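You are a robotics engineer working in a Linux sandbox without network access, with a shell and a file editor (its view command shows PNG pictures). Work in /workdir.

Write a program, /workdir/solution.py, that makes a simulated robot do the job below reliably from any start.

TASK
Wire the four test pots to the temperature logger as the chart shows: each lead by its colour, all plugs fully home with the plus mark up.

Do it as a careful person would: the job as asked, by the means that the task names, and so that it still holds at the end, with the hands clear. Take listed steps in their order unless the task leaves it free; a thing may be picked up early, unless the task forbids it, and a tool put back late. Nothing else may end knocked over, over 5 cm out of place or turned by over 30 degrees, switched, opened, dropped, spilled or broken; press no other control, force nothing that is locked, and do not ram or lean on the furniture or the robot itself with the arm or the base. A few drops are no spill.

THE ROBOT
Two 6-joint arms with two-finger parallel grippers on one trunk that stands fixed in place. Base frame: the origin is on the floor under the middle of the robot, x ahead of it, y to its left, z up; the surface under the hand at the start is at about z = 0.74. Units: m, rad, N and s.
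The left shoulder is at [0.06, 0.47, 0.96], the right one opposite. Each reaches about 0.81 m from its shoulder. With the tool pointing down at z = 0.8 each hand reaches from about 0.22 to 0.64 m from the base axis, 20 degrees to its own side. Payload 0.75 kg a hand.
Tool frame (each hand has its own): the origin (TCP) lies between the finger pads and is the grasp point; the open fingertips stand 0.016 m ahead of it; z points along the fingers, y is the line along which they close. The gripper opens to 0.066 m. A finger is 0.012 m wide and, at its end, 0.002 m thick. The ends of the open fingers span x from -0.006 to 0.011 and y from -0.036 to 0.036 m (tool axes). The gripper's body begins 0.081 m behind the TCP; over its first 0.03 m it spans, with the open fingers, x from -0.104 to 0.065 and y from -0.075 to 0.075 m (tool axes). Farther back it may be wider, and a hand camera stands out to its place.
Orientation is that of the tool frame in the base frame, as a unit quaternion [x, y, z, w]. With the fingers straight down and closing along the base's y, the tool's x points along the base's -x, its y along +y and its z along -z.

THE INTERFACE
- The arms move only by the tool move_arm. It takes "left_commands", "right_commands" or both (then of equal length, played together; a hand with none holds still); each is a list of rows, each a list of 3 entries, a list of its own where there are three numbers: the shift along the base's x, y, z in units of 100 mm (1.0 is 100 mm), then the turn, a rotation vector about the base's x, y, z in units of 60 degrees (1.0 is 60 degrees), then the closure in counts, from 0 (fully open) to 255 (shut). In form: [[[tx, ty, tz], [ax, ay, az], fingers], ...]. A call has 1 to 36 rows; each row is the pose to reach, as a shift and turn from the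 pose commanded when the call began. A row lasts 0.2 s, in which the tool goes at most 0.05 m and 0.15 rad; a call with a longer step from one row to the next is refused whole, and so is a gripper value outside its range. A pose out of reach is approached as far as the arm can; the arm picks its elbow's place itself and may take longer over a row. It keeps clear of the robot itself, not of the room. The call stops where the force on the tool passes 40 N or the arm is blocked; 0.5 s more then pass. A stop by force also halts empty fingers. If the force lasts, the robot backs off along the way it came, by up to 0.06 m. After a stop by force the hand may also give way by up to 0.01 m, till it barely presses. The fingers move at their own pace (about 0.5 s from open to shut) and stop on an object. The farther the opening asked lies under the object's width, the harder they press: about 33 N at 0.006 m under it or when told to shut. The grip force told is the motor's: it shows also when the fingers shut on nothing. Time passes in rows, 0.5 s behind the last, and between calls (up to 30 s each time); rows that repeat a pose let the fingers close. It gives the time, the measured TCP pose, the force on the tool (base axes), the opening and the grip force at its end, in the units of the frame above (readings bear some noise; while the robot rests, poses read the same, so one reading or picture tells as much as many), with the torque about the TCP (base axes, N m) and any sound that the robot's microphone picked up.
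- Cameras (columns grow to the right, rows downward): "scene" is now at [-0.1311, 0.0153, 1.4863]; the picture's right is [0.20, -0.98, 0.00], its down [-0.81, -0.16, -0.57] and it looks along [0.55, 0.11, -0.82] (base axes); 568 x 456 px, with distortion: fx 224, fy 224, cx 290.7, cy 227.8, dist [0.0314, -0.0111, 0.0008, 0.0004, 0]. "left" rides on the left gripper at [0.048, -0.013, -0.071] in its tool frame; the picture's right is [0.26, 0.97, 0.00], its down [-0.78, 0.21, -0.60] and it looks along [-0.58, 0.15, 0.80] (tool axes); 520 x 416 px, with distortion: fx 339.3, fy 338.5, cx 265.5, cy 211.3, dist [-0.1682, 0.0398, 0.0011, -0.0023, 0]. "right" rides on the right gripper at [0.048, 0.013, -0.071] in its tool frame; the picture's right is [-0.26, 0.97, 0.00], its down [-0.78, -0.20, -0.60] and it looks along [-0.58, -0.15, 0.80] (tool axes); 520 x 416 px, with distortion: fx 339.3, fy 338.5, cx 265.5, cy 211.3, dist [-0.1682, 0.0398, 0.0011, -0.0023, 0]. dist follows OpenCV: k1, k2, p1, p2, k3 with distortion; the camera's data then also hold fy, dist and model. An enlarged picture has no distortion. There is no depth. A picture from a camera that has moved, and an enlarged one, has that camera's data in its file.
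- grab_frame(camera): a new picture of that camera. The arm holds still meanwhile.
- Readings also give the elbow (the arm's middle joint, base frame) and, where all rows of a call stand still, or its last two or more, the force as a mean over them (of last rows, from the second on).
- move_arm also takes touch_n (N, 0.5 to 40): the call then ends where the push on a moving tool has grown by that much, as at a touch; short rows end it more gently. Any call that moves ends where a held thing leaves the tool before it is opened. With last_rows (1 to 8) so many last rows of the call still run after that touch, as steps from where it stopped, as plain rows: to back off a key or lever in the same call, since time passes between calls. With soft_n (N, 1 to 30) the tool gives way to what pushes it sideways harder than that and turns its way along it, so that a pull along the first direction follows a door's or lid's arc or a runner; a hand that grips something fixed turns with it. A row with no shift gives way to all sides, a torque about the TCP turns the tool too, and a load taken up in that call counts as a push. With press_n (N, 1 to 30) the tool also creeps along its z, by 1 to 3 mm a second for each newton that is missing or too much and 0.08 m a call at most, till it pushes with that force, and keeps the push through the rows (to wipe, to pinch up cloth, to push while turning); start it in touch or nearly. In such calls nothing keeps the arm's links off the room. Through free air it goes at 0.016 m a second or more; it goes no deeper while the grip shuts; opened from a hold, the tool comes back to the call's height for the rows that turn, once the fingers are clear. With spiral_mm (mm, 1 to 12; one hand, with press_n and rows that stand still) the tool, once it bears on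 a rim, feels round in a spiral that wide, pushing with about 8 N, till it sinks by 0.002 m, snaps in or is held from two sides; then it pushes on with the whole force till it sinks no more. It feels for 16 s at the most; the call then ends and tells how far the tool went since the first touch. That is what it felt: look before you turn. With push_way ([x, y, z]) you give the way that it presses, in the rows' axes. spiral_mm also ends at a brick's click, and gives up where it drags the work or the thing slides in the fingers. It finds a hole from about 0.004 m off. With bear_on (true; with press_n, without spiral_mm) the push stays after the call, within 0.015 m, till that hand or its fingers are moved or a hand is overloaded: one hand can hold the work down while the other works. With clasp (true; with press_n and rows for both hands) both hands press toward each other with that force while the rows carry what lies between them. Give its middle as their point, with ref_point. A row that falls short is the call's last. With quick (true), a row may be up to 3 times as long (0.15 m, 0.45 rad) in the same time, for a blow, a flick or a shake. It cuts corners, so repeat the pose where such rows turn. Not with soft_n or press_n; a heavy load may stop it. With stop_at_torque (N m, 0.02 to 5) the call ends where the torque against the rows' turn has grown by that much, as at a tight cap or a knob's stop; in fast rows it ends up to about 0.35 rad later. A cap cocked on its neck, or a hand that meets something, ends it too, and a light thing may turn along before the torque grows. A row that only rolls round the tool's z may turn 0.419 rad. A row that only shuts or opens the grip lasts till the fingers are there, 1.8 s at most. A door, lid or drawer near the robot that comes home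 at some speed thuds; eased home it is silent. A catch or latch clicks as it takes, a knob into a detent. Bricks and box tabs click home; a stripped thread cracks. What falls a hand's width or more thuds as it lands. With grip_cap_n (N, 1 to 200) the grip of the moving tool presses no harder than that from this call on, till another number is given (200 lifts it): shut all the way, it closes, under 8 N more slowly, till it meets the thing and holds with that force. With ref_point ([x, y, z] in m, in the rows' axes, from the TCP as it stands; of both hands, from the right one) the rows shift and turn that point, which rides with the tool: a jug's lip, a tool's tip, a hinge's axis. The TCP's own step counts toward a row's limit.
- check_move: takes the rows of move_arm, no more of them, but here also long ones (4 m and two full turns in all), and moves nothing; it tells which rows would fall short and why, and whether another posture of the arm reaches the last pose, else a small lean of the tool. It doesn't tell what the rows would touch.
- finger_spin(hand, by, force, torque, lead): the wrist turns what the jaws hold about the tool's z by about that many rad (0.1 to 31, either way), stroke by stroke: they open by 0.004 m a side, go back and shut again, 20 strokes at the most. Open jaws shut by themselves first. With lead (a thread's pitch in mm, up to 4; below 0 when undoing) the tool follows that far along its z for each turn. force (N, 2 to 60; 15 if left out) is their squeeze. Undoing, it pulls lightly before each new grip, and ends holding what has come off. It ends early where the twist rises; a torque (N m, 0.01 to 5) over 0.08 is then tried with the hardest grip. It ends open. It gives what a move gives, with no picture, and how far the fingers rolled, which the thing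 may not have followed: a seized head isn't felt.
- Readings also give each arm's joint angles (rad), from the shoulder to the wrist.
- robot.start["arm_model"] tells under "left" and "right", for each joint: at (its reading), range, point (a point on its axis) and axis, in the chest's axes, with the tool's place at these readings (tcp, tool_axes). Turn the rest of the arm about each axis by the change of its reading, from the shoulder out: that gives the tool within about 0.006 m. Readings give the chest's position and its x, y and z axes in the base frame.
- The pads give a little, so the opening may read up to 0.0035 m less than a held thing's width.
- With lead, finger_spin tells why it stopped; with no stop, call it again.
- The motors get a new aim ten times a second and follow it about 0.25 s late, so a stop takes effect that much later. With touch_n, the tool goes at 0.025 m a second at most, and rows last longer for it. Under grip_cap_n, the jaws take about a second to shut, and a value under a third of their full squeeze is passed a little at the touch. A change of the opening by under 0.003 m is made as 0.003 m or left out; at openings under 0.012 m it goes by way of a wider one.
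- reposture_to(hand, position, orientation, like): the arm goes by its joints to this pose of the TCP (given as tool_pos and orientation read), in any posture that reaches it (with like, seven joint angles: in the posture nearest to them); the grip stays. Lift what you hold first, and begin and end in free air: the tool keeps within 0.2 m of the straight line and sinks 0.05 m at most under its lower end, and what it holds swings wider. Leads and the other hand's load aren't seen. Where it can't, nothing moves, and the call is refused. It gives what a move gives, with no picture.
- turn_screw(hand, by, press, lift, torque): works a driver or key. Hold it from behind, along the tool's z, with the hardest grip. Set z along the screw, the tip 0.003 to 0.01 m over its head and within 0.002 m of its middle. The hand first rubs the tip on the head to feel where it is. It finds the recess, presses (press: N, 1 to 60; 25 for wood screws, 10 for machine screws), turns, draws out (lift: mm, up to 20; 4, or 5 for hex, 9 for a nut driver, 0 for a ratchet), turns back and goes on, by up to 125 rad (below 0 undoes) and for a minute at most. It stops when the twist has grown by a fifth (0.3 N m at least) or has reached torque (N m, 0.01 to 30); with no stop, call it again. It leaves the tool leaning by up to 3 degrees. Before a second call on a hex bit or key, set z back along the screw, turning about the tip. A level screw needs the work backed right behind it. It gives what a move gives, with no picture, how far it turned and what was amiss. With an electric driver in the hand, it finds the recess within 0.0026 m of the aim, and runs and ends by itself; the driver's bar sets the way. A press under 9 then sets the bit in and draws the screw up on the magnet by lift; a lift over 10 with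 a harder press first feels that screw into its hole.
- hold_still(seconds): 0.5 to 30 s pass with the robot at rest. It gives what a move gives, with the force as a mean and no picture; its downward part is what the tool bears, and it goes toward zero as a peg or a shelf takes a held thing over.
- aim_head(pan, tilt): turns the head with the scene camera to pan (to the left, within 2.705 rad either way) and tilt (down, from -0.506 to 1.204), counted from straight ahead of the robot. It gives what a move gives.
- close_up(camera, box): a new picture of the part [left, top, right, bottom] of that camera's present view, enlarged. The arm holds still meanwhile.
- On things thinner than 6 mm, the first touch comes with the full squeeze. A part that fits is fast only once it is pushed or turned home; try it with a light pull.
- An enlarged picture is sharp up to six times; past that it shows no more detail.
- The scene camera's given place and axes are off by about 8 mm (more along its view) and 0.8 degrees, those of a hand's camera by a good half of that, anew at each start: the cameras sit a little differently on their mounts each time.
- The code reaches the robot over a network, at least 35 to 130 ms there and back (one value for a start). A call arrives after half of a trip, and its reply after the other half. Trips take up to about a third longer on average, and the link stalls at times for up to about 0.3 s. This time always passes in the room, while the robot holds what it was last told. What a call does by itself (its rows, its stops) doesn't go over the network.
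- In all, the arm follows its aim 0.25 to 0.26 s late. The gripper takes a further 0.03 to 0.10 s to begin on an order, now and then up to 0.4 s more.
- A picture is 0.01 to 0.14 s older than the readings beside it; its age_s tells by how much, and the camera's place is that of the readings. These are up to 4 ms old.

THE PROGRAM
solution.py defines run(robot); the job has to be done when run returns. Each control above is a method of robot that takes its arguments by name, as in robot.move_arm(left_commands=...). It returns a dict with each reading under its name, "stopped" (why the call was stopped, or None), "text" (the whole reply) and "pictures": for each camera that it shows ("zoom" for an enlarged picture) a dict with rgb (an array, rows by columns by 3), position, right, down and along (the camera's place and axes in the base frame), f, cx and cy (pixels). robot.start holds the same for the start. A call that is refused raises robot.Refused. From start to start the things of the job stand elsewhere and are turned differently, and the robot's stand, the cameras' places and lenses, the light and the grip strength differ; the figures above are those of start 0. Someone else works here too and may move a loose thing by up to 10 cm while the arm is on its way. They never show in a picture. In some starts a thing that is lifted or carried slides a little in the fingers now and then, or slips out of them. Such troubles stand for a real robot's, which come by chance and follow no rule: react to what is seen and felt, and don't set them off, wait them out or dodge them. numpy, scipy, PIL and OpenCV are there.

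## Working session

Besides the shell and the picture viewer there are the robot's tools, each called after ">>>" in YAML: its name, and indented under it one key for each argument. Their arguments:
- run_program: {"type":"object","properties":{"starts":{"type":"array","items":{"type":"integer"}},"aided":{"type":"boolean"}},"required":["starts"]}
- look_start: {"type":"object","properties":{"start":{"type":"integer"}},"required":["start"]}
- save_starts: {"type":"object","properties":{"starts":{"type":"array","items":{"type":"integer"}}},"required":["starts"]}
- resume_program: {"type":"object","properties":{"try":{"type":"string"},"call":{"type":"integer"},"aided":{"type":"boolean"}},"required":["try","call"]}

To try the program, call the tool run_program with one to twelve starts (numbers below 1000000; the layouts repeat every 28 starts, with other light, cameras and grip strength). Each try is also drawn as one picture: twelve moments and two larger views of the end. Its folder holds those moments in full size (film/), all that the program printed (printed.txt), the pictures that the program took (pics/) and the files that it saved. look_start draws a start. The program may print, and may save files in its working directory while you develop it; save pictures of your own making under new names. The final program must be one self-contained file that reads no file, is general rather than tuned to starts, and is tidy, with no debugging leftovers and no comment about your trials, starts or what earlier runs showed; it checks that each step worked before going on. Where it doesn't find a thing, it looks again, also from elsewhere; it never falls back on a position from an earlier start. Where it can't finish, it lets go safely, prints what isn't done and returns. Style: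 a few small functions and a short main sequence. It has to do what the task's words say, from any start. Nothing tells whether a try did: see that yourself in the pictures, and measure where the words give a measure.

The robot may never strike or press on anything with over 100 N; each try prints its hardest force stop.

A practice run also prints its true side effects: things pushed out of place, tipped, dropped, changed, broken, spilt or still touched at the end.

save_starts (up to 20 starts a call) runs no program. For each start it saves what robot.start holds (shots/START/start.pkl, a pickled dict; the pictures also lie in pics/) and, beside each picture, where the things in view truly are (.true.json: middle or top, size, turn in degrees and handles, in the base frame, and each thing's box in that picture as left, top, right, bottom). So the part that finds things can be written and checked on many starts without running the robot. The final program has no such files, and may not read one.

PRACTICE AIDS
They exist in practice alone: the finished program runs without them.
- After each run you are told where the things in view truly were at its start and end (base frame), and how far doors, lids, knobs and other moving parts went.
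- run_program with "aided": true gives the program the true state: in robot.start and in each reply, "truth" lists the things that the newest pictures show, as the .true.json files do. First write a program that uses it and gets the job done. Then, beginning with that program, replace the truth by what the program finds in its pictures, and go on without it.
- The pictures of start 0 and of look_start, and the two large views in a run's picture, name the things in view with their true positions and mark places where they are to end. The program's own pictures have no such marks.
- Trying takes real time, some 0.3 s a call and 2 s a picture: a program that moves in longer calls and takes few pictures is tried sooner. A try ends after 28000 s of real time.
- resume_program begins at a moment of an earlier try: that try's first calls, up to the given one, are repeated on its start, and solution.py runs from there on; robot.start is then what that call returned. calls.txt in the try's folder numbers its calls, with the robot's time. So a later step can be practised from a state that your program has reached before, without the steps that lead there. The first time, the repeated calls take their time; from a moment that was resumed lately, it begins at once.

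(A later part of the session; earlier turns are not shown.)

```bash
cd /workdir && sed -n 1,420p core.py
```

```text
"""Wires the four test pots to the temperature logger as the chart shows.

Plug and socket frames: x is the way of insertion, y left, z up; the origin lies
between the pins (holes) on the mating face, so both frames coincide when a plug is home.
"""
import contextlib
import itertools

import cv2
import numpy as np
from numpy.linalg import inv, norm
from scipy import ndimage, sparse
from scipy.optimize import least_squares
from scipy.sparse.csgraph import dijkstra

MM = 0.001
DEG = np.pi / 180
TABLE = 0.74
GRID = 2 * MM

# Plugs: body size, marks on the top face; per colour its hue, hue range and least saturation.
BODY = np.array([34.3, 25.2, 12.7]) * MM
PIN, TAIL = 14.5 * MM, 48 * MM
PLUS, MINUS = np.array([[-8.7, -5.25, 6.35], [-8.5, 5.95, 6.35]]) * MM
COLOURS = {"orange": (22, 12, 0.45), "yellow": (49, 12, 0.40),
           "green": (131, 35, 0.20), "purple": (275, 28, 0.18)}

# Leads: length, the widest span of their plugs, and the headings along the loop that they make at rest.
LEAD, SPAN = 0.45, 0.385
HALF_LOOP = np.array([-14, -54, -60, -30, 10, 40, 76, 89, 89]) * DEG
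LOOP = np.r_[HALF_LOOP, np.pi - HALF_LOOP[::-1]]

# A loose plug is turned outward by its lead: from these spans on, to these headings.
TURNING_SPANS, TURNS = [0.21, 0.27, 0.32], np.array([35, 55, 75, -75, -55, -35]) * DEG

# Nearer to the robot than this, a loose plug must not be shoved on toward the table's edge.
SAFE_FROM_EDGE = 0.34

# Sockets: place along the row, and printed marks as (y, z, area, dark) in mm.
SOCKET_HEIGHT = 40 * MM
ROW = {"pot 1": 0.310, "pot 2": 0.195, "CH 1": 0.075, "CH 2": 0.025,
       "CH 3": -0.025, "CH 4": -0.075, "pot 3": -0.195, "pot 4": -0.310}
HOLES = [(5.5, 0, 28, 1), (-5.5, 0, 21, 1)]
CHANNEL_MARKS = HOLES + [(-9.55, -14.9, 34, 0), (14.0, 21.75, 57, 0), (1.05, 21.8, 68, 0)]
POT_MARKS = HOLES + [(-10.55, -13.45, 34, 1), (17.95, -27.3, 27, 1), (9.55, -27.7, 32, 1),
                     (0.35, -28.0, 31, 1), (-8.3, -28.05, 35, 1), (-16.05, -28.0, 27, 1)]

# From how far a socket is first looked at, and where the pins are aimed in one attempt after the other, as (y, z).
STAND_OFF = 0.09
AIMS = np.array([(0, 0.2), (0, 0.9), (0, -0.6), (0.8, 0.4), (-0.8, 0.4), (0, 1.4)]) * MM

# Hand (tool frame): the fingertip's lowest corner, one finger's wedge, the edges of the body.
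FINGERTIP = np.array([0.0105, 0, 0.016])
FINGER = np.array([(x, y, 0.016) for x in (-0.006, 0.011) for y in (0.0008, 0.003)]
                  + [(x, y, -0.02) for x in (-0.009, 0.017) for y in (0.0016, 0.015)])
HAND = np.array(list(itertools.product((-0.104, -0.05, 0, 0.065), (-0.075, 0, 0.075), (-0.081, -0.111))))
FULL_GAP, NARROW_GAP = 0.066, 0.035
TILTS = np.array([2, 8, 13, 18, 22, 26, 30, 33, 36, 39, 42]) * DEG

# Arm: lengths of upper arm, forearm and hand; per joint half the dead band of its friction (rad) and its stiffness.
PLATFORM = 0.165
UPPER_ARM, FOREARM, WRIST = 0.306, 0.300, 0.200
PLAY = np.array([3, 18, 6, 3.5, 3.5, 3.5]) * 1e-3
STIFFNESS = np.array([120, 280, 340, 60, 180, 60])

# Head: pan and tilt from which the bench is looked at.
GAZES = [(0.05, 0.75), (0.2, 0.85), (-0.1, 0.65)]


class Setback(Exception):
    """A step did not work out; it may be tried again."""


def first_to_work(step, choices):
    """Tries a step with one choice after the other until it works out."""
    for choice in choices[:-1]:
        try:
            return step(choice)
        except Setback as setback:
            print(f"trying again: {setback}")
    return step(choices[-1])


# ---------------------------------------------------------------- geometry

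def frame(shift=(0, 0, 0), turn=(0, 0, 0)):
    pose = np.eye(4)
    pose[:3, :3] = cv2.Rodrigues(np.array(turn, float))[0]
    pose[:3, 3] = shift
    return pose


def apply(pose, points):
    return np.asarray(points, float) @ pose[:3, :3].T + pose[:3, 3]


def offset(start, end):
    """Shift and turn (base axes) that lead from one pose to another."""
    turn = end[:3, :3] @ start[:3, :3].T
    axis = np.array([turn[2, 1] - turn[1, 2], turn[0, 2] - turn[2, 0], turn[1, 0] - turn[0, 1]]) / 2
    angle = np.arctan2(norm(axis), (np.trace(turn) - 1) / 2)
    return np.r_[end[:3, 3] - start[:3, 3], axis * angle / max(norm(axis), 1e-12)]


def yaw(pose):
    return np.arctan2(pose[1, 0], pose[0, 0])


def raised(pose, height):
    return frame((0, 0, height)) @ pose


def from_axes(x, y, z, origin):
    pose = frame(origin)
    u, _, v = np.linalg.svd(np.column_stack([x, y, z]))
    pose[:3, :3] = u @ v
    return pose


def refine(guess, misfit, doubt, start=None):
    """The pose near `guess` with the least misfit; `doubt` is the guess's error in mm and degrees."""
    unit = np.repeat(doubt, 6 // len(doubt)) * np.repeat([MM, DEG], 3)

    def pose(step):
        return guess @ frame(*np.split(step * unit, 2))

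    def residuals(step):
        errors = misfit(pose(step))
        return np.r_[np.sign(errors) * np.sqrt(4 * np.log1p(errors ** 2 / 4)), step]

    first = np.zeros(6) if start is None else offset(np.eye(4), inv(guess) @ start) / unit
    return pose(least_squares(lambda shifted: residuals(shifted - 1), first + 1, max_nfev=30, ftol=1e-4).x - 1)


# ---------------------------------------------------------------- pictures

class View:
    """A picture with its camera's lens and pose."""

    def __init__(self, picture, pose=None):
        self.rgb = np.ascontiguousarray(picture["rgb"], np.uint8)
        self.focal = np.array([picture["f"], picture.get("fy", picture["f"])])
        self.centre = np.array([picture["cx"], picture["cy"]])
        self.dist = np.array(picture.get("dist", np.zeros(5)), float)
        self.clear = np.ones(self.rgb.shape[:2], np.uint8)
        self.pose = from_axes(*(picture[key] for key in ("right", "down", "along", "position"))) if pose is None else pose

    def project(self, points):
        local = apply(inv(self.pose), points)
        depth = np.maximum(local[..., 2], MM)
        x, y = np.clip(local[..., 0] / depth, -1.5, 1.5), np.clip(local[..., 1] / depth, -1.5, 1.5)
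        k1, k2, p1, p2, k3 = self.dist
        r = x * x + y * y
        gain = 1 + r * (k1 + r * (k2 + r * k3))
        bent = [x * gain + 2 * p1 * x * y + p2 * (r + 2 * x * x),
                y * gain + 2 * p2 * x * y + p1 * (r + 2 * y * y)]
        return np.stack(bent, -1) * self.focal + self.centre

    def at_height(self, point, height):
        """Slides a point along its line of sight to this height."""
        ray = point - self.pose[:3, 3]
        return point + ray * (height - point[2]) / ray[2]

    def sample(self, points, picture=None):
        """What the picture shows at a grid of points; zero outside it."""
        pixels = self.project(points).astype(np.float32)
        return cv2.remap(self.rgb if picture is None else picture, pixels[..., 0], pixels[..., 1], cv2.INTER_LINEAR)

    def cover(self, corners):
        """Notes that a convex thing in the foreground hides a part of the picture."""
        cv2.fillConvexPoly(self.clear, cv2.convexHull(np.round(self.project(corners)).astype(np.int32)), 0)


class Camera:
    def __init__(self, robot, name):
        self.robot, self.name = robot, name
        self.lens = robot.start["pictures"][name]

    def look(self):
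        self.lens = self.robot.grab_frame(camera=self.name)["pictures"][self.name]
        return View(self.lens)

    def zoom(self, point, times, pose=None):
        """An enlarged picture around a point; `pose` is the camera's, if it has moved."""
        whole = View(self.lens, pose)
        size = np.array(whole.rgb.shape[1::-1])
        corner = np.clip(whole.project(point) - size / times / 2, 0, size - size / times)
        box = [int(v) for v in np.r_[corner, corner + size / times]]
        return View(self.robot.close_up(camera=self.name, box=box)["pictures"]["zoom"])


def face_grid(pose, ys, zs, step):
    """Points on a pose's y-z plane, laid out as one sees it from the front (ranges in mm)."""
    y, z = np.meshgrid(np.arange(ys[1], ys[0], -step), np.arange(zs[1], zs[0], -step))
    return apply(pose, np.stack([0 * y, y, z], -1) * MM)


def disc(size):
    return cv2.getStructuringElement(cv2.MORPH_ELLIPSE, (int(size) | 1,) * 2)


def blobs(mask):
    """Label picture, then centre (column, row), area and size of each connected patch."""
    _, labels, stats, centres = cv2.connectedComponentsWithStats(mask.astype(np.uint8))
    return labels, centres[1:], stats[1:, 4], stats[1:, 2:4]


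def cheapest_way(toll, start, end):
    """The cells on the cheapest way across a grid."""
    tolls, steps = toll.ravel(), toll.shape[1] * np.array([0, 1, 1, 1]) + [1, 0, -1, 1]
    edges = [(tolls[step:] + tolls[:-step]) * length for step, length in zip(steps, np.sqrt([1, 1, 2, 2]))]
    first, last = np.ravel_multi_index(np.transpose([start, end]), toll.shape)
    onward, way = dijkstra(sparse.diags(edges, steps, format="csr"), False, last, True)[1], [first]
    while way[-1] != last:
        way.append(onward[way[-1]])
    return np.transpose(np.unravel_index(way, toll.shape))


def hsv_of(rgb):
    return cv2.cvtColor(cv2.GaussianBlur(rgb.astype(np.float32) / 255, (0, 0), 0.8), cv2.COLOR_RGB2HSV)


def tinted(hsv, hue, spread, saturation):
    return (abs(hsv[..., 0] - hue) < spread) & (hsv[..., 1] > saturation) & (hsv[..., 2] > 0.15)


# ---------------------------------------------------------------- sockets

def marks_of(socket):
    """The marks on the face that bears this socket, its own holes first."""
    if socket.startswith("pot"):
        return np.array(POT_MARKS)
    channels = sorted((ROW[name] - ROW[socket] for name in ROW if name.startswith("CH")), key=abs)
    return np.vstack([np.array(CHANNEL_MARKS) + [y / MM, 0, 0, 0] for y in channels])


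def marks_seen(view, face, width, height, step=0.25):
    """Small dark and bright patches on a face, as rows of (y, z, area, dark) in mm."""
    grid = face_grid(face, (-width, width), (-height, height), step)
    red = cv2.GaussianBlur(view.sample(grid)[..., 0].astype(np.float32), (0, 0), 1)
    hidden = view.sample(grid, view.clear) == 0
    wide, narrow = (np.ones((int(size / step) | 1,) * 2, np.uint8) for size in (10, 6))
    ground, ink = cv2.morphologyEx(red, cv2.MORPH_OPEN, narrow), cv2.dilate(red, narrow)
    masks = [(2 * red > ground + ink) & (ink > 1.5 * ground), red < 0.66 * cv2.morphologyEx(red, cv2.MORPH_CLOSE, wide)]
    found = []
    for dark, mask in enumerate(masks):
        _, centres, areas, sizes = blobs(mask | hidden)
        found += [(*([width, height] - centre * step), area * step ** 2, dark)
                  for centre, area, size in zip(centres, areas, sizes)
                  if area * step ** 2 > 8 and size.max() * step < 16 and size.max() < 1.9 * size.min()]
    return np.array(found).reshape(-1, 4)


def match(model, seen, reach):
    """Pairs of model marks and seen marks of the same kind and size within `reach` mm."""
    apart = norm(model[:, None, :2] - seen[None, :, :2], axis=2)
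    alike = (model[:, None, 3] == seen[None, :, 3]) & (abs(np.log(seen[None, :, 2] / model[:, None, 2])) < 0.45)
    apart = np.where(alike, apart, np.inf)
    good = apart.min(1, initial=np.inf) < reach
    return np.flatnonzero(good), apart[good].argmin(1) if good.any() else []


def spot_holes(view, guess, model, reach):
    """Moves the guess onto the pair of holes around which most marks fit."""
    seen = marks_seen(view, guess, reach + abs(model[:, 0]).max() + 15, reach + 40)
    options = []
    for left, right in itertools.permutations(seen[seen[:, 3] == 1], 2):
        span, middle = left[:2] - right[:2], (left[:2] + right[:2]) / 2
        if 9 < span[0] < 13.5 and abs(span[1]) < 1.6 and left[2] > right[2] and norm(middle) < reach:
            turn = np.array([[span[0], span[1]], [-span[1], span[0]]]) / 11
            placed = np.c_[model[:, :2] @ turn + middle, model[:, 2] * np.linalg.det(turn), model[:, 3]]
            fits = match(placed, seen, 2.5 + 0.06 * norm(model[:, :2], axis=1))[0]
            if 0 in fits and 1 in fits:
                options.append((2 * norm(middle) / reach - len(fits), middle, span))
    if not options:
        raise Setback("the socket's holes are not in view")
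    _, middle, span = min(options, key=lambda option: option[0])
    pose = guess @ frame((0, *middle * MM), (np.arctan2(span[1], span[0]), 0, 0))
    pose[:3, 3] += (pose[:3, 3] - view.pose[:3, 3]) * (11 / norm(span) - 1)
    return pose


def find_socket(view, guess, socket, reach, doubt):
    """The socket's pose, and how many marks bear it out."""
    model = marks_of(socket)
    pose = spot_holes(view, guess, model, reach)
    pixel = view.focal[0] * MM / norm(pose[:3, 3] - view.pose[:3, 3])
    for slack in (0.06, 0.02, 0):
        seen = marks_seen(view, pose, abs(model[:, 0]).max() + 20, 45)
        known, found = match(model, seen, 1.0 + slack * (30 + norm(model[:, :2], axis=1)))
        if len(known) < 2:
            raise Setback("the socket's marks don't fit")
        points = np.c_[np.zeros(len(known)), model[known, :2]] * MM
        pixels = view.project(apply(pose, np.c_[np.zeros(len(known)), seen[found, :2]] * MM))
        noise = np.hypot(0.2, 0.06 * pixel)
        pose = refine(guess, lambda p: (view.project(apply(p, points)) - pixels).ravel() / noise, doubt, pose)
    return pose, len(known)


def fit_holes(view, guess, doubt):
    """The socket's pose from as much of its holes' rims as the pins leave in view."""
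    holes = np.array(HOLES)

    def misfit(pose, points):
        eye, points = apply(inv(pose), view.pose[:3, 3]), apply(inv(pose), points)
        on_face = (eye + (points - eye) * eye[0] / (eye[0] - points[:, :1]))[:, 1:] / MM
        return (norm(on_face[:, None] - holes[:, :2], axis=2) - np.sqrt(holes[:, 2] / np.pi)).min(1)

    grid = face_grid(guess, (-12, 12), (-6.5, 6.5), 0.2)
    red = cv2.GaussianBlur(view.sample(grid)[..., 0].astype(np.float32), (0, 0), 1.2)
    clear = ndimage.binary_erosion(view.sample(grid, view.clear), iterations=2)
    dark = ndimage.binary_fill_holes(red < 0.66 * np.percentile(red * clear, 85))
    rims, pose = grid[dark & ~ndimage.binary_erosion(dark) & clear], guess
    for reach in (3, 1.5, 0.6):
        rim = rims[abs(misfit(pose, rims)) < reach]
        if len(rim) < 35:
            raise Setback("the socket's holes are hidden")
        pose = refine(guess, lambda p: misfit(p, rim) / reach, doubt, pose)
    return pose


# ---------------------------------------------------------------- plugs

def rounded_body(radius=1.9 * MM):
    ways = np.array([way for way in itertools.product((0, 0.5, 1), repeat=3) if max(way) == 1])
    corner = BODY / 2 - radius + radius * ways / norm(ways, axis=1)[:, None]
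    return np.vstack([corner * signs for signs in itertools.product((1, -1), repeat=3)]) - [BODY[0] / 2, 0, 0]


SHELL = rounded_body()
MIDDLE = np.array([-BODY[0] / 2, 0, 0])


def outline(corners):
    """The corners of the convex outline around some pixels, and the outward normal of each side."""
    hull = corners[cv2.convexHull(corners.astype(np.float32), returnPoints=False)[:, 0]]
    sides = np.roll(hull, -1, 0) - hull
    return hull, np.c_[sides[:, 1], -sides[:, 0]] / np.maximum(norm(sides, axis=1), 1e-9)[:, None]


def edges_near(chroma, corners, reach, count=120):
    """The pixels near an outline at which the colour falls off most steeply, where it clearly does."""
    hull, normals = outline(corners)
    ring = np.vstack([hull, hull[:1]])
    along = np.r_[0, np.cumsum(norm(np.diff(ring, axis=0), axis=1))]
    stations = (np.arange(count) + 0.5) / count * along[-1]
    points = np.stack([np.interp(stations, along, values) for values in ring.T], -1)
    rays = points[:, None] + np.arange(-reach, reach, 0.25)[:, None] * normals[np.searchsorted(along, stations) - 1, None]
    fall = -ndimage.gaussian_filter1d(ndimage.map_coordinates(chroma, rays.T[::-1], order=1, mode="nearest"), 3, 0, 1)
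    steepest = fall.argmax(0)
    clear = (fall.max(0) > 0.012 * np.percentile(chroma, 99.5)) & (steepest > 0) & (steepest < len(fall) - 1)
    return rays[np.arange(count), steepest][clear]


def plus_near(view, plug):
    """The pixel in the middle of the plus mark, as a list of one, or of none if there is no such mark."""
    x, y = np.mgrid[-5.5:5.6:0.25, -5.5:5.6:0.25]
    grid = apply(plug, PLUS + np.stack([x, y, 0 * x], -1) * MM)
    shade = cv2.GaussianBlur(view.sample(grid).max(2).astype(np.float32), (0, 0), 1)
    labels, _, areas, sizes = blobs(shade < 0.8 * cv2.morphologyEx(shade, cv2.MORPH_CLOSE, disc(18)))
    marks = np.flatnonzero((areas > 150) & (areas < 640) & (sizes.min(1) > 16))
    return np.array([view.project(grid[labels == 1 + mark].mean(0)) for mark in marks[:1]]).reshape(-1, 2)


def table_grid(xs, ys, step):
    """Points at the height of a lying plug's middle; rows run along x, columns along y."""
    x, y = np.meshgrid(np.arange(*xs, step), np.arange(*ys, step), indexing="ij")
    return np.stack([x, y, np.full_like(x, TABLE + BODY[2] / 2)], -1)


def spot_plugs(show, grid, colour, headings):
    """Rough poses of the plugs of one colour, the clearest first; `show` gives the colours seen at a grid of points."""
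    low, hsv, high = (hsv_of(show(grid + [0, 0, z])) for z in (-5 * MM, 0, 5 * MM))
    tint = (tinted(low, *COLOURS[colour]) & tinted(high, *COLOURS[colour])).astype(np.float32)
    dark = ((hsv[..., 2] < 0.45 * np.percentile(hsv[..., 2], 75)) * (1 - tint)).astype(np.float32)
    step = norm(grid[0, 1] - grid[0, 0]) / MM
    u, v = np.mgrid[-int(30 / step):int(30 / step) + 1, -int(30 / step):int(30 / step) + 1] * step
    scores = []
    for heading in headings:
        x, y = u * np.cos(heading) + v * np.sin(heading), abs(v * np.cos(heading) - u * np.sin(heading))
        body, boot = (abs(x) < 18) & (y < 12.5), (abs(x + 24) < 4) & (y < 3)
        rim = (abs(x) < 25) & (y < 19) & ~body
        scores.append(cv2.filter2D(tint, -1, body / body.sum() - 0.5 * rim / rim.sum())
                      + cv2.filter2D(dark, -1, 0.3 * boot / boot.sum()))
    best, found = np.max(scores, 0), []
    while best.max() > 0.55:
        at = np.unravel_index(best.argmax(), best.shape)
        heading = headings[np.argmax([score[at] for score in scores])]
        found.append(frame(grid[at], (0, 0, heading)) @ frame(-MIDDLE))
        best[norm(grid - grid[at], axis=2) < 0.023] = 0
    return found


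def fit_plug(view, guess, colour, doubt):
    """The plug's pose from its outline and its plus mark, and whether that mark is seen."""
    pixel = view.focal[0] * MM / norm(apply(guess, MIDDLE) - view.pose[:3, 3])
    chroma = cv2.GaussianBlur(view.rgb @ np.cos((COLOURS[colour][0] - np.array([0, 120, 240])) * DEG), (0, 0), 0.8)
    noise, pose = np.hypot(0.5, 0.08 * pixel), guess
    for reach in (6, 4, 2, 1, 0.6):
        edge = edges_near(chroma, view.project(apply(pose, SHELL)), reach * pixel + 2)
        if len(edge) < 55:
            raise Setback(f"the {colour} plug's outline is unclear")
        plus = plus_near(view, pose)[:reach < 4]

        def misfit(pose):
            hull, normals = outline(view.project(apply(pose, SHELL)))
            outside = (edge @ normals.T - (hull * normals).sum(1)).max(1)
            return np.r_[outside / 2, (plus - view.project(apply(pose, PLUS))).ravel()] / (reach * noise)

        pose = refine(guess, misfit, doubt, pose)
    return pose, len(plus) > 0


# ---------------------------------------------------------------- arms

def grasp(tilt, height=MM):
    """The tool's pose in the frame of a plug that it holds by the sides, leaning forward, the tips at this height."""
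    return frame((-0.0205, 0, height - BODY[2] / 2), (0, np.pi - tilt, 0)) @ frame(-FINGERTIP)
```

```bash
cd /workdir && sed -n 420,850p core.py
```

```text
class Arm:
    """One arm and its camera. `aim` is the commanded posture; `error` is by how much the joints are off their readings."""

    def __init__(self, robot, side):
        self.robot, self.side = robot, side
        model = robot.start["arm_model"][side]
        chest = from_axes(*robot.start["chest axes"], robot.start["chest position"])
        self.zero, self.range, points, axes = (np.delete(model[key], 2, 0) for key in ("at", "range", "point", "axis"))
        self.points, self.axes = apply(chest, points), axes @ chest[:3, :3].T
        self.tool = chest @ from_axes(*model["tool_axes"], model["tcp"])
        self.error = np.zeros(6)
        self.take(robot.start)
        self.aim, self.grip, self.shift, self.held = self.joints, 0, np.eye(4), None
        self.camera = Camera(robot, side)
        self.mount = self.given_mount = inv(self.pose) @ View(self.camera.lens).pose

    def take(self, reply):
        *axis, w = reply[self.side + "_orientation"]
        turn = np.array(axis) * 2 * np.arctan2(norm(axis), w) / max(norm(axis), 1e-9)
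        self.locate(frame(reply[self.side + "_tool_pos"], turn), np.delete(reply[self.side + "_joint angles"], 2))
        self.gap = reply[self.side + "_finger_gap"]
        self.force = np.array(reply[self.side + "_force"])
        self.stopped, self.heard = reply["stopped"], reply.get("heard") or ""

    def locate(self, pose, joints):
        """Works out the true posture and pose from the ones that are read."""
        self.joints = self.solve(pose, joints) + self.error
        self.pose = self.forward(self.joints)[0]

    def forward(self, joints):
        """The tool's pose at these joint angles, and its Jacobian."""
        link, axes, points = np.eye(4), [], []
        for axis, point, angle in zip(self.axes, self.points, joints - self.zero):
            axes.append(link[:3, :3] @ axis)
            points.append(apply(link, point))
            turn = frame(turn=axis * angle)
            link = link @ frame(point - apply(turn, point)) @ turn
        pose = link @ self.tool
        return pose, np.vstack([np.cross(axes, pose[:3, 3] - np.array(points)).T, np.transpose(axes)])

    def solve(self, target, joints, count=6):
        """Joint angles for a pose; with count 3, for its position alone and with the wrist as it is."""
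        joints = joints.copy()
        for _ in range(40):
            pose, jacobian = self.forward(joints)
            error, jacobian = offset(pose, target)[:count], jacobian[:count, :count]
            step = np.linalg.solve(jacobian.T @ jacobian + 1e-4 * np.eye(count), jacobian.T @ error)
            joints[:count] += step / max(1, abs(step).max() / 0.4)
            joints[2] = max(joints[2], 0.3)
            if norm(error) < 2e-5:
                break
        return joints

    def posture(self, target, near=None):
        """Joint angles for a pose, with the wrist bent the way that keeps the forearm nearly unrolled."""
        near = self.joints if near is None else near
        joints = self.solve(target, near)
        options = [joints, np.r_[joints[:3], joints[3] + np.pi, -joints[4], joints[5] + np.pi]]
        for option in options:
            option[3:] = (option[3:] + np.pi) % (2 * np.pi) - np.pi
        return min(options, key=lambda q: abs(q[3]) + 0.3 * abs(q - near).sum() + 9 * (abs(q[5]) > 2.9))

    def strain(self, pose):
        """How awkward a pose is: by a stretched elbow, a straight wrist, or the hand's nearness to the robot's platform."""
        wrist = apply(pose, (0, 0, -WRIST)) - self.points[1]
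        reach, room = norm(wrist), apply(pose, HAND)[:, 0].min() - PLATFORM
        if reach > 0.597 or room < 0:
            return np.inf
        along = (reach ** 2 + UPPER_ARM ** 2 - FOREARM ** 2) / (2 * reach)
        up = np.cross(wrist, np.cross((0, 0, 1), wrist))
        elbow = wrist * along / reach + up / norm(up) * np.sqrt(UPPER_ARM ** 2 - along ** 2)
        bend = norm(np.cross((wrist - elbow) / FOREARM, pose[:3, 2]))
        return (max(reach - 0.54, 0) / 0.02) ** 2 + (max(0.36 - bend, 0) / 0.08) ** 2 + (max(0.035 - room, 0) / 0.012) ** 2

    def send(self, aims):
        """Commands a series of postures, in rows that are short enough."""
        path, aims = [self.aim], list(aims)
        while aims:
            step = offset(self.forward(path[-1])[0], self.forward(aims[0])[0])
            if norm(step[:3]) < 0.04 and norm(step[3:]) < 0.12:
                path.append(aims.pop(0))
            else:
                aims.insert(0, (path[-1] + aims[0]) / 2)
        for at in range(0, len(path) - 1, 36):
            start, *poses = (self.forward(aim - self.error)[0] for aim in path[at:at + 37])
            steps = [offset(start, pose) for pose in poses]
            rows = [[list(step[:3] * 10), list(step[3:] / (60 * DEG)), self.grip] for step in steps]
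            self.take(self.robot.move_arm(**{self.side + "_commands": rows}))
            self.aim = self.joints if self.stopped else path[at + len(rows)]
            if self.stopped:
                raise Setback(f"the {self.side} arm {self.stopped}")

    def move(self, *targets, pace=0.02, free=True):
        """Goes straight through the poses, each joint commanded ahead by its dead band."""
        begin, here, aims = self.joints, self.joints, [self.aim]
        for target in targets:
            first, last = here, self.posture(target, here)
            start = self.forward(first)[0]
            way = offset(start, self.forward(last)[0])
            count = int(max(norm(way[:3]) / pace, norm(way[3:]) / 0.08, abs(last - first).max() / 0.15)) + 1
            for share in np.r_[1:count, count - 0.4, count - 0.1, count] / count:
                joints = self.solve(frame(start[:3, 3] + share * way[:3]), first + share * (last - first), 3)
                moving = abs(joints - here) > 0.3e-3
                aims.append(np.where(moving, joints + np.sign(joints - here) * PLAY, aims[-1] + joints - here))
                here = joints
        self.send(aims[1:])
        if free:
            lead = aims[-1] - here
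            slid = (self.joints - begin) * np.sign(lead) > 2e-3 if len(aims) < 8 else abs(lead) > 0.9 * PLAY
            self.aim = np.where(slid, self.joints + lead, self.aim)

    def nudge(self, shift):
        self.send([self.solve(frame(shift) @ self.forward(self.aim)[0], self.aim)])

    def creep(self, target):
        """Nudges the tool onto a pose against the joints' friction, but eases off what it comes to bear on."""
        for _ in range(4):
            miss = offset(self.pose, target)[:3]
            if self.force[2] < 12 and norm(miss) > 1.5 * MM:
                self.nudge(miss * min(1, 0.008 / norm(miss)))
        if self.force[2] > 12:
            self.nudge((0, 0, self.force[2] / 5 * MM))

    def glide(self, aim):
        """Eases the command over to another posture."""
        count = int(abs(aim - self.aim).max() / 0.05) + 2
        self.send([self.aim + (aim - self.aim) * share / count for share in range(1, count + 1)])

    def push(self, plug, force):
        """Bears on the held plug along its pins, at a pose, with this force beyond the joints' friction."""
        joints = self.solve(plug @ inv(self.held), self.joints)
        pose, jacobian = self.forward(joints)
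        way = plug[:3, 0] * np.sign(force)
        torques = jacobian.T @ np.r_[way, np.cross(plug[:3, 3] - pose[:3, 3], way)] * abs(force)
        turning = np.linalg.lstsq(jacobian, np.r_[way, 0, 0, 0], rcond=1e-3)[0]
        self.glide(joints + np.clip(turning / 0.3, -1, 1) * PLAY + torques / STIFFNESS)

    def open_to(self, gap):
        self.grip = int(round(255 * (1 - gap / FULL_GAP)))
        self.send([self.aim])

    def zoom(self, point, times):
        view = self.camera.zoom(point, times, self.pose @ self.mount)
        self.locate(view.pose @ inv(self.given_mount), self.joints - self.error)
        view.pose = self.pose @ self.mount
        for side in (1, -1):
            view.cover(apply(self.pose, (FINGER + [0, self.gap / 2, 0]) * [1, side, 1]))
        return view

    def level(self, seen, true):
        """Learns the joints' errors, which mostly cancel at the tool's tip, from a thing whose true axes are known."""
        in_tool = inv(self.pose) @ seen
        spread = inv(self.forward(self.posture(self.over(0.35, 0.28, 0.8)))[1]) * np.repeat([3.5 * MM, 2.3 * DEG], 3)
        for _ in range(2):
            step = spread @ np.linalg.pinv(self.forward(self.joints)[1][3:] @ spread) @ offset(self.pose @ in_tool, true)[3:]
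            self.error, self.joints, self.aim = self.error + step, self.joints + step, self.aim + step
            self.pose = self.forward(self.joints)[0]
        return self.pose @ in_tool

    def over(self, x, y, z):
        """The pose that points straight down at a place on this arm's own side."""
        return frame((x, y * np.sign(self.points[1, 1]), z), (0, np.pi, 0))

    def park(self):
        """Goes out of the head camera's way, high beside the bench."""
        goal = self.over(0.30, 0.54, 1.0)
        for _ in range(3):
            if norm(offset(self.pose, goal)[:3]) > 0.04:
                self.move(goal, pace=0.03)

    def calibrate(self):
        """Finds where the hand camera truly sits, from the corners of the open fingertips."""
        views = [View(self.camera.lens), self.camera.look()]
        x, y = np.meshgrid(np.arange(-25, 28, 0.1), np.arange(12, 62, 0.1), indexing="ij")
        sums, pulls = np.zeros((3, 3)), np.zeros(3)
        for side in (1, -1):
            grid = np.stack([x * MM, side * y * MM, np.full_like(x, FINGERTIP[2])], -1)
            shade = np.max([view.sample(apply(view.pose @ inv(self.mount), grid)).max(2) for view in views], 0)
            finger, ground = np.percentile(shade, [10, 80])
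            dark = cv2.morphologyEx((shade < 0.6 * finger + 0.4 * ground).astype(np.uint8), cv2.MORPH_OPEN, disc(5))
            labels, _, areas, _ = blobs(dark)
            corner = np.argmax(np.where(labels == 1 + areas.argmax(), 0.83 * x - 0.56 * y, -np.inf))
            ray = grid.reshape(-1, 3)[corner] - self.mount[:3, 3]
            across = np.eye(3) - np.outer(ray, ray) / (ray @ ray)
            sums, pulls = sums + across, pulls + across @ (FINGERTIP + [0, side * FULL_GAP / 2, 0])
        self.mount = frame(np.linalg.solve(sums, pulls) - self.mount[:3, 3]) @ self.mount


# ---------------------------------------------------------------- the bench

def blue_row(view):
    """Roughly where the logger's front is: the place at which the blue of logger and pots fits best."""
    x, y = np.meshgrid(np.arange(0.3, 0.8, 0.005), np.arange(-0.35, 0.35, 0.005))
    places = np.stack([x, y, np.full_like(x, TABLE)], -1)

    def blue(*spots):
        rgb = np.array([view.sample(places + spot) for spot in itertools.product(*spots)]) / view.rgb.mean((0, 1))
        return np.clip((rgb[..., 2] - rgb[..., 0]) / (rgb.sum(-1) + 1e-3), 0, 0.06).mean(0)

    logger = np.linspace(-0.1, 0.1, 11)
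    pots = [ROW[name] + side for name in ROW if name.startswith("pot") for side in (-0.03, 0, 0.03)]
    score = (blue([0], logger, [0.005, 0.015, 0.05, 0.09]) + blue([0.01, 0.07], logger, [0.098])
             + blue([0.04], pots, [0.07, 0.08]) - blue([-0.012, -0.03], logger, [0])
             - blue([0], [-0.125, 0.125], [0.01, 0.03, 0.05]))
    return frame(places.reshape(-1, 3)[score.argmax()] + [0, 0, SOCKET_HEIGHT])


def find_row(eye):
    """The pose of the row of sockets, in the middle of the logger's front."""
    guess = blue_row(View(eye.lens))
    view = eye.zoom(guess[:3, 3], 6)
    pose, count = find_socket(view, guess @ frame((0, ROW["CH 2"], 0)), "CH 2", 45, (40, 3))
    if count < 14:
        raise Setback("the logger's front is not in view")
    left, right = (view.at_height(apply(pose, (0, y - ROW["CH 2"], 0)), TABLE + SOCKET_HEIGHT) for y in (0.1, -0.1))
    return frame((left + right) / 2, (0, 0, np.arctan2(right[0] - left[0], left[1] - right[1])))


def flat_chart(view):
    """The colours of the chart's leads from top to bottom, and the chart seen squarely, with 60 pixels to a line."""
    hsv, bars = hsv_of(view.rgb), {}
    for colour, tint in COLOURS.items():
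        labels, _, _, sizes = blobs(tinted(hsv, *tint))
        if sizes[:, 0].max(initial=0) < 80:
            raise Setback(f"the chart's {colour} lead is not in view")
        rows, columns = np.nonzero(labels == 1 + sizes[:, 0].argmax())
        ends = np.array([columns.min(), columns.max()])
        bars[colour] = np.c_[ends, np.polyval(np.polyfit(columns, rows, 1), ends)]
    colours = sorted(bars, key=lambda colour: bars[colour][0, 1])
    square = np.array([(x, 37.0 + 60 * line) for line in range(4) for x in (120, 370)])
    warp = cv2.findHomography(np.vstack([bars[colour] for colour in colours]), square)[0]
    return colours, cv2.warpPerspective(view.rgb[..., 0], warp, (490, 240))


def pair_off(prints, labels):
    """For each piece of print the name of the label that shows the same."""
    def likeness(names):
        return sum(cv2.matchTemplate(labels[name], piece, cv2.TM_CCOEFF_NORMED).max() for name, piece in zip(names, prints))

    second, best = sorted(itertools.permutations(labels), key=likeness)[-2:]
    if likeness(best) - likeness(second) < 0.12:
        raise Setback("the chart is hard to read")
    return best


def read_chart(eye, row):
    """For each colour the pot and the channel that the chart joins with it."""
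    colours, chart = flat_chart(eye.zoom(apply(row, (0.26, 0, 0.12)), 3.2))
    around, z = np.meshgrid(np.arange(1, -1, -0.0155), np.arange(90, 35, -0.7))
    wall = np.stack([75 - 45 * np.cos(around), 45 * np.sin(around), z], -1) * MM
    number = face_grid(np.eye(4), (-28, -4), (10, 34), 0.44)
    pots, channels = {}, {}
    for middle in (0.25, 0, -0.25):
        view = eye.zoom(apply(row, (0.05, middle, 0.03)), 5)
        for name in (name for name in ROW if abs(ROW[name] - middle) < 0.1):
            labels, points = (pots, wall) if middle else (channels, number)
            labels[name] = view.sample(apply(row, points + [0, ROW[name], 0]))[..., 0]
    lines = np.split(chart, 4)
    return dict(zip(colours, zip(pair_off([line[14:46, 12:110] for line in lines], pots),
                                 pair_off([line[12:48, 440:468] for line in lines], channels))))


class Bench:
    """The sockets and the chart, and the table as the head camera last showed it."""

    def __init__(self, robot, gaze):
        self.eye, self.gaze = Camera(robot, "scene"), None
        self.turn_head(gaze)
        self.row = find_row(self.eye)
        self.chart = read_chart(self.eye, self.row)
        self.sockets = {name: self.row @ frame((0, y, 0)) for name, y in ROW.items()}
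        self.grid = table_grid((0.18, self.row[0, 3] + 0.06), (-0.6, 0.7), GRID)

    def turn_head(self, gaze):
        if gaze != self.gaze:
            self.eye.robot.aim_head(pan=gaze[0], tilt=gaze[1])
            self.eye.look()
            self.gaze = gaze

    def survey(self, gaze):
        """Maps the table: how strongly each place shows each colour, how bare it is, and where the robot hides it."""
        self.turn_head(gaze)
        self.tiles = [self.eye.zoom((self.row[0, 3] - 0.13, y, TABLE), 3.8) for y in (0.42, 0.05, -0.32)]
        self.read_map()

    def read_map(self):
        rgb = np.max([tile.sample(self.grid) for tile in self.tiles], 0) / np.median(self.show(self.grid), (0, 1))
        hue, saturation, value = cv2.split(cv2.cvtColor(rgb.astype(np.float32), cv2.COLOR_RGB2HSV))
        self.tints = {colour: np.clip(saturation / least, 0, 1) * np.clip(2.2 - 1.6 * abs(hue - own) / spread, 0, 1)
                      for colour, (own, spread, least) in COLOURS.items()}
        self.bare = 1 - np.max([*self.tints.values(), np.clip(3 - 4 * value, 0, 1)], 0)
        shade = cv2.morphologyEx((value < 0.6).astype(np.uint8), cv2.MORPH_OPEN, np.ones((3, 41)))
        self.hidden = ndimage.binary_dilation(shade, iterations=2) & (self.grid[..., 0] < 0.35)

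    def show(self, grid):
        rgb = np.max([tile.sample(grid) for tile in self.tiles], 0)
        x, y, _ = np.moveaxis(apply(inv(self.row), grid), 2, 0)
        rgb[(rgb.max(2) == 0) | (x > -0.006) & (abs(y) < 0.35)] = np.median(rgb, (0, 1))
        return rgb

    def tile(self, pose):
        return min(self.tiles, key=lambda view: norm(view.project(pose[:3, 3]) / view.rgb.shape[1::-1] - 0.5))

    def loose(self, colour, count):
        """The plugs of this colour that lie on the table, from left to right."""
        return sorted(spot_plugs(self.show, self.grid, colour, np.arange(0, 360, 10) * DEG)[:count], key=lambda plug: -plug[1, 3])

    def holds(self, name, colour):
        """Whether a plug of this colour is at the socket."""
        x, y = np.mgrid[-55:12, -26:27]
        top = apply(self.sockets[name], np.stack([x * MM, y * MM, np.full(x.shape, BODY[2] / 2)], -1))
        tint = tinted(hsv_of(self.tile(self.sockets[name]).sample(top)), *COLOURS[colour])
        return ndimage.uniform_filter(tint.astype(float), (28, 18), mode="constant").max() > 0.7

    def clash(self, tool):
        """How far the box around the hand's body would reach into the room of logger or pots."""
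        x, y, z = apply(inv(self.row) @ tool, HAND).T
        fronts = np.min([0.38 - abs(y), x + 0.005, 0.07 - z], 0)
        pots = np.min([0.38 - abs(y), abs(y) - 0.13, x - 0.02, 0.118 - z], 0)
        return max(fronts.max(), pots.max(), 0)

    def cell(self, point):
        """The cell of the map in which a point shows."""
        place = self.tile(frame(point)).at_height(point, self.grid[0, 0, 2])
        return np.clip(np.round((place - self.grid[0, 0])[:2] / GRID), 1, np.array(self.bare.shape) - 2).astype(int)

    def trace(self, colour, plugs):
        """The cells of the map along a lead, from the one plug's front to the other's."""
        toll = np.where(self.hidden, 2, 41 - 40 * self.tints[colour] + 400 * self.bare ** 2)
        toll[:, [0, -1]] = 1e4
        fronts, middles, tails = ([self.cell(apply(plug, (x, 0, 0))) for plug in plugs] for x in (0, MIDDLE[0], -TAIL))
        for middle in middles:
            cv2.circle(toll, middle[::-1].tolist(), int(0.024 / GRID), 1e3, -1)
        first, last = (np.linspace(front, tail, int(TAIL / GRID)).round().astype(int) for front, tail in zip(fronts, tails))
        return np.vstack([first, cheapest_way(toll, *tails), last[::-1]])


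# ---------------------------------------------------------------- handling

def get_bearings(arm, bench, back):
    """Looks at the whole logger with the hand camera, to relate this arm to the head camera."""
    side = np.sign(arm.points[1, 1])
    stand = bench.row @ frame((-back, 0.035 * side, 0.10), (0, 0, -15 * DEG * side))
    arm.move(stand @ frame(turn=(0, 135 * DEG, 0)), pace=0.03)
    socket = bench.sockets["CH 2"]
    seen, count = find_socket(arm.zoom(socket[:3, 3], 1), socket, "CH 2", 80, (20, 4))
    if count < 13:
        raise Setback(f"the {arm.side} hand camera doesn't show the logger")
    arm.shift = arm.level(seen, socket) @ inv(socket)


def sight_plug(arm, guess, colour):
    """The pose of a plug that lies under the hand."""
    x, y, _ = middle = apply(guess, MIDDLE)
    view = arm.zoom(middle, 1.4)
    grid = table_grid((x - 0.06, x + 0.06), (y - 0.06, y + 0.06), 1.5 * MM) + [0, 0, middle[2] - TABLE - BODY[2] / 2]
    near = [plug for plug in spot_plugs(view.sample, grid, colour, yaw(guess) + np.arange(-15, 16, 5) * DEG)
            if norm(apply(plug, MIDDLE) - middle) < 0.025]
    if not near:
        raise Setback(f"the {colour} plug is not where it was")
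    seen, plus = fit_plug(view, near[0], colour, (8, 8, 5, 2, 2, 6))
    if not plus:
        raise Setback(f"the {colour} plug doesn't show its plus mark")
    return frame(apply(seen, MIDDLE), (0, 0, yaw(seen))) @ frame(-MIDDLE)


def sight_held(arm, colour):
    """Finds how the plug sits in the fingers; gives the picture that shows it."""
    view = arm.zoom(apply(arm.pose @ arm.held, (0.004, 0, 0.004)), 1.6)
    plug, plus = fit_plug(view, arm.pose @ arm.held, colour, (3, 1, 2, 1, 5, 1))
    if not plus:
        raise Setback(f"the {colour} plug sits badly in the fingers")
    arm.held = inv(arm.pose) @ plug
    view.cover(apply(plug, np.vstack([SHELL, [(PIN, y, 2.5 * MM) for y in (-0.008, 0.008)]])))
    return view


def pick(arm, plug, colour, hold):
    """Takes a plug by its sides."""
    arm.move(plug @ frame((-0.01, 0, 0.05)) @ hold, pace=0.03)
    for height in (0.032, 0.02):
        plug = sight_plug(arm, plug, colour)
        arm.move(raised(plug, height) @ hold)
    arm.open_to(NARROW_GAP)
    plug = sight_plug(arm, plug, colour)
    arm.move(raised(plug, 0.014) @ hold)
    for height in (0.012, 0):
        arm.creep(raised(plug, height) @ hold)
    arm.open_to(0)
    if abs(arm.gap - BODY[1] + MM) > 1.5 * MM:
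        raise Setback(f"the fingers did not close on the {colour} plug's sides")
    arm.held = inv(hold) @ frame((hold @ inv(arm.pose) @ plug)[:3, 3] * [1, 0, 1])
    sight_held(arm, colour)
    if apply(inv(arm.held), FINGERTIP)[2] > 0.5 * MM:
        raise Setback(f"the fingers hold the {colour} plug too high up")


def carry(arm, goal, row):
    """Brings the held plug to a pose, low over the table and behind the plugs that are already in."""
    start = arm.pose @ arm.held
    start = row @ frame((min(0, -0.075 - (inv(row) @ start)[0, 3]), 0, 0)) @ inv(row) @ start
    lift, over = (raised(pose, row[2, 3] + 0.018 - pose[2, 3]) for pose in (start, goal))
    first = raised(start, min(0.018, lift[2, 3] - start[2, 3]))
    arm.move(*(pose @ inv(arm.held) for pose in (first, lift, over, goal)))


def put_down(arm, spot, row):
    carry(arm, raised(spot, 0.015), row)
    arm.creep(spot @ inv(arm.held))


def set_aside(arm, row):
    """Lays the held plug on the table where it is, clear of the sockets."""
    plug = inv(row) @ arm.pose @ arm.held
    put_down(arm, row @ frame((min(plug[0, 3], -0.075), plug[1, 3], BODY[2] / 2 - SOCKET_HEIGHT), (0, 0, yaw(plug))), row)


def sight_socket(arm, colour, name, guess):
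    """The pose of the socket that lies ahead of the held plug."""
    seen, _ = find_socket(sight_held(arm, colour), guess, name, 22 if name.startswith("CH") else 35, (8, 2.5))
    return arm.level(seen, guess)


def line_up(arm, colour, socket, stands):
    """Brings the pins before the holes, looking again at each distance; gives the socket's pose."""
    for stand in stands:
        arm.move(socket @ frame((-stand, 0, 0)) @ inv(arm.held), pace=0.005)
        view = sight_held(arm, colour)
        with contextlib.suppress(Setback):
            socket = fit_holes(view, socket, (2, 0.1))
```

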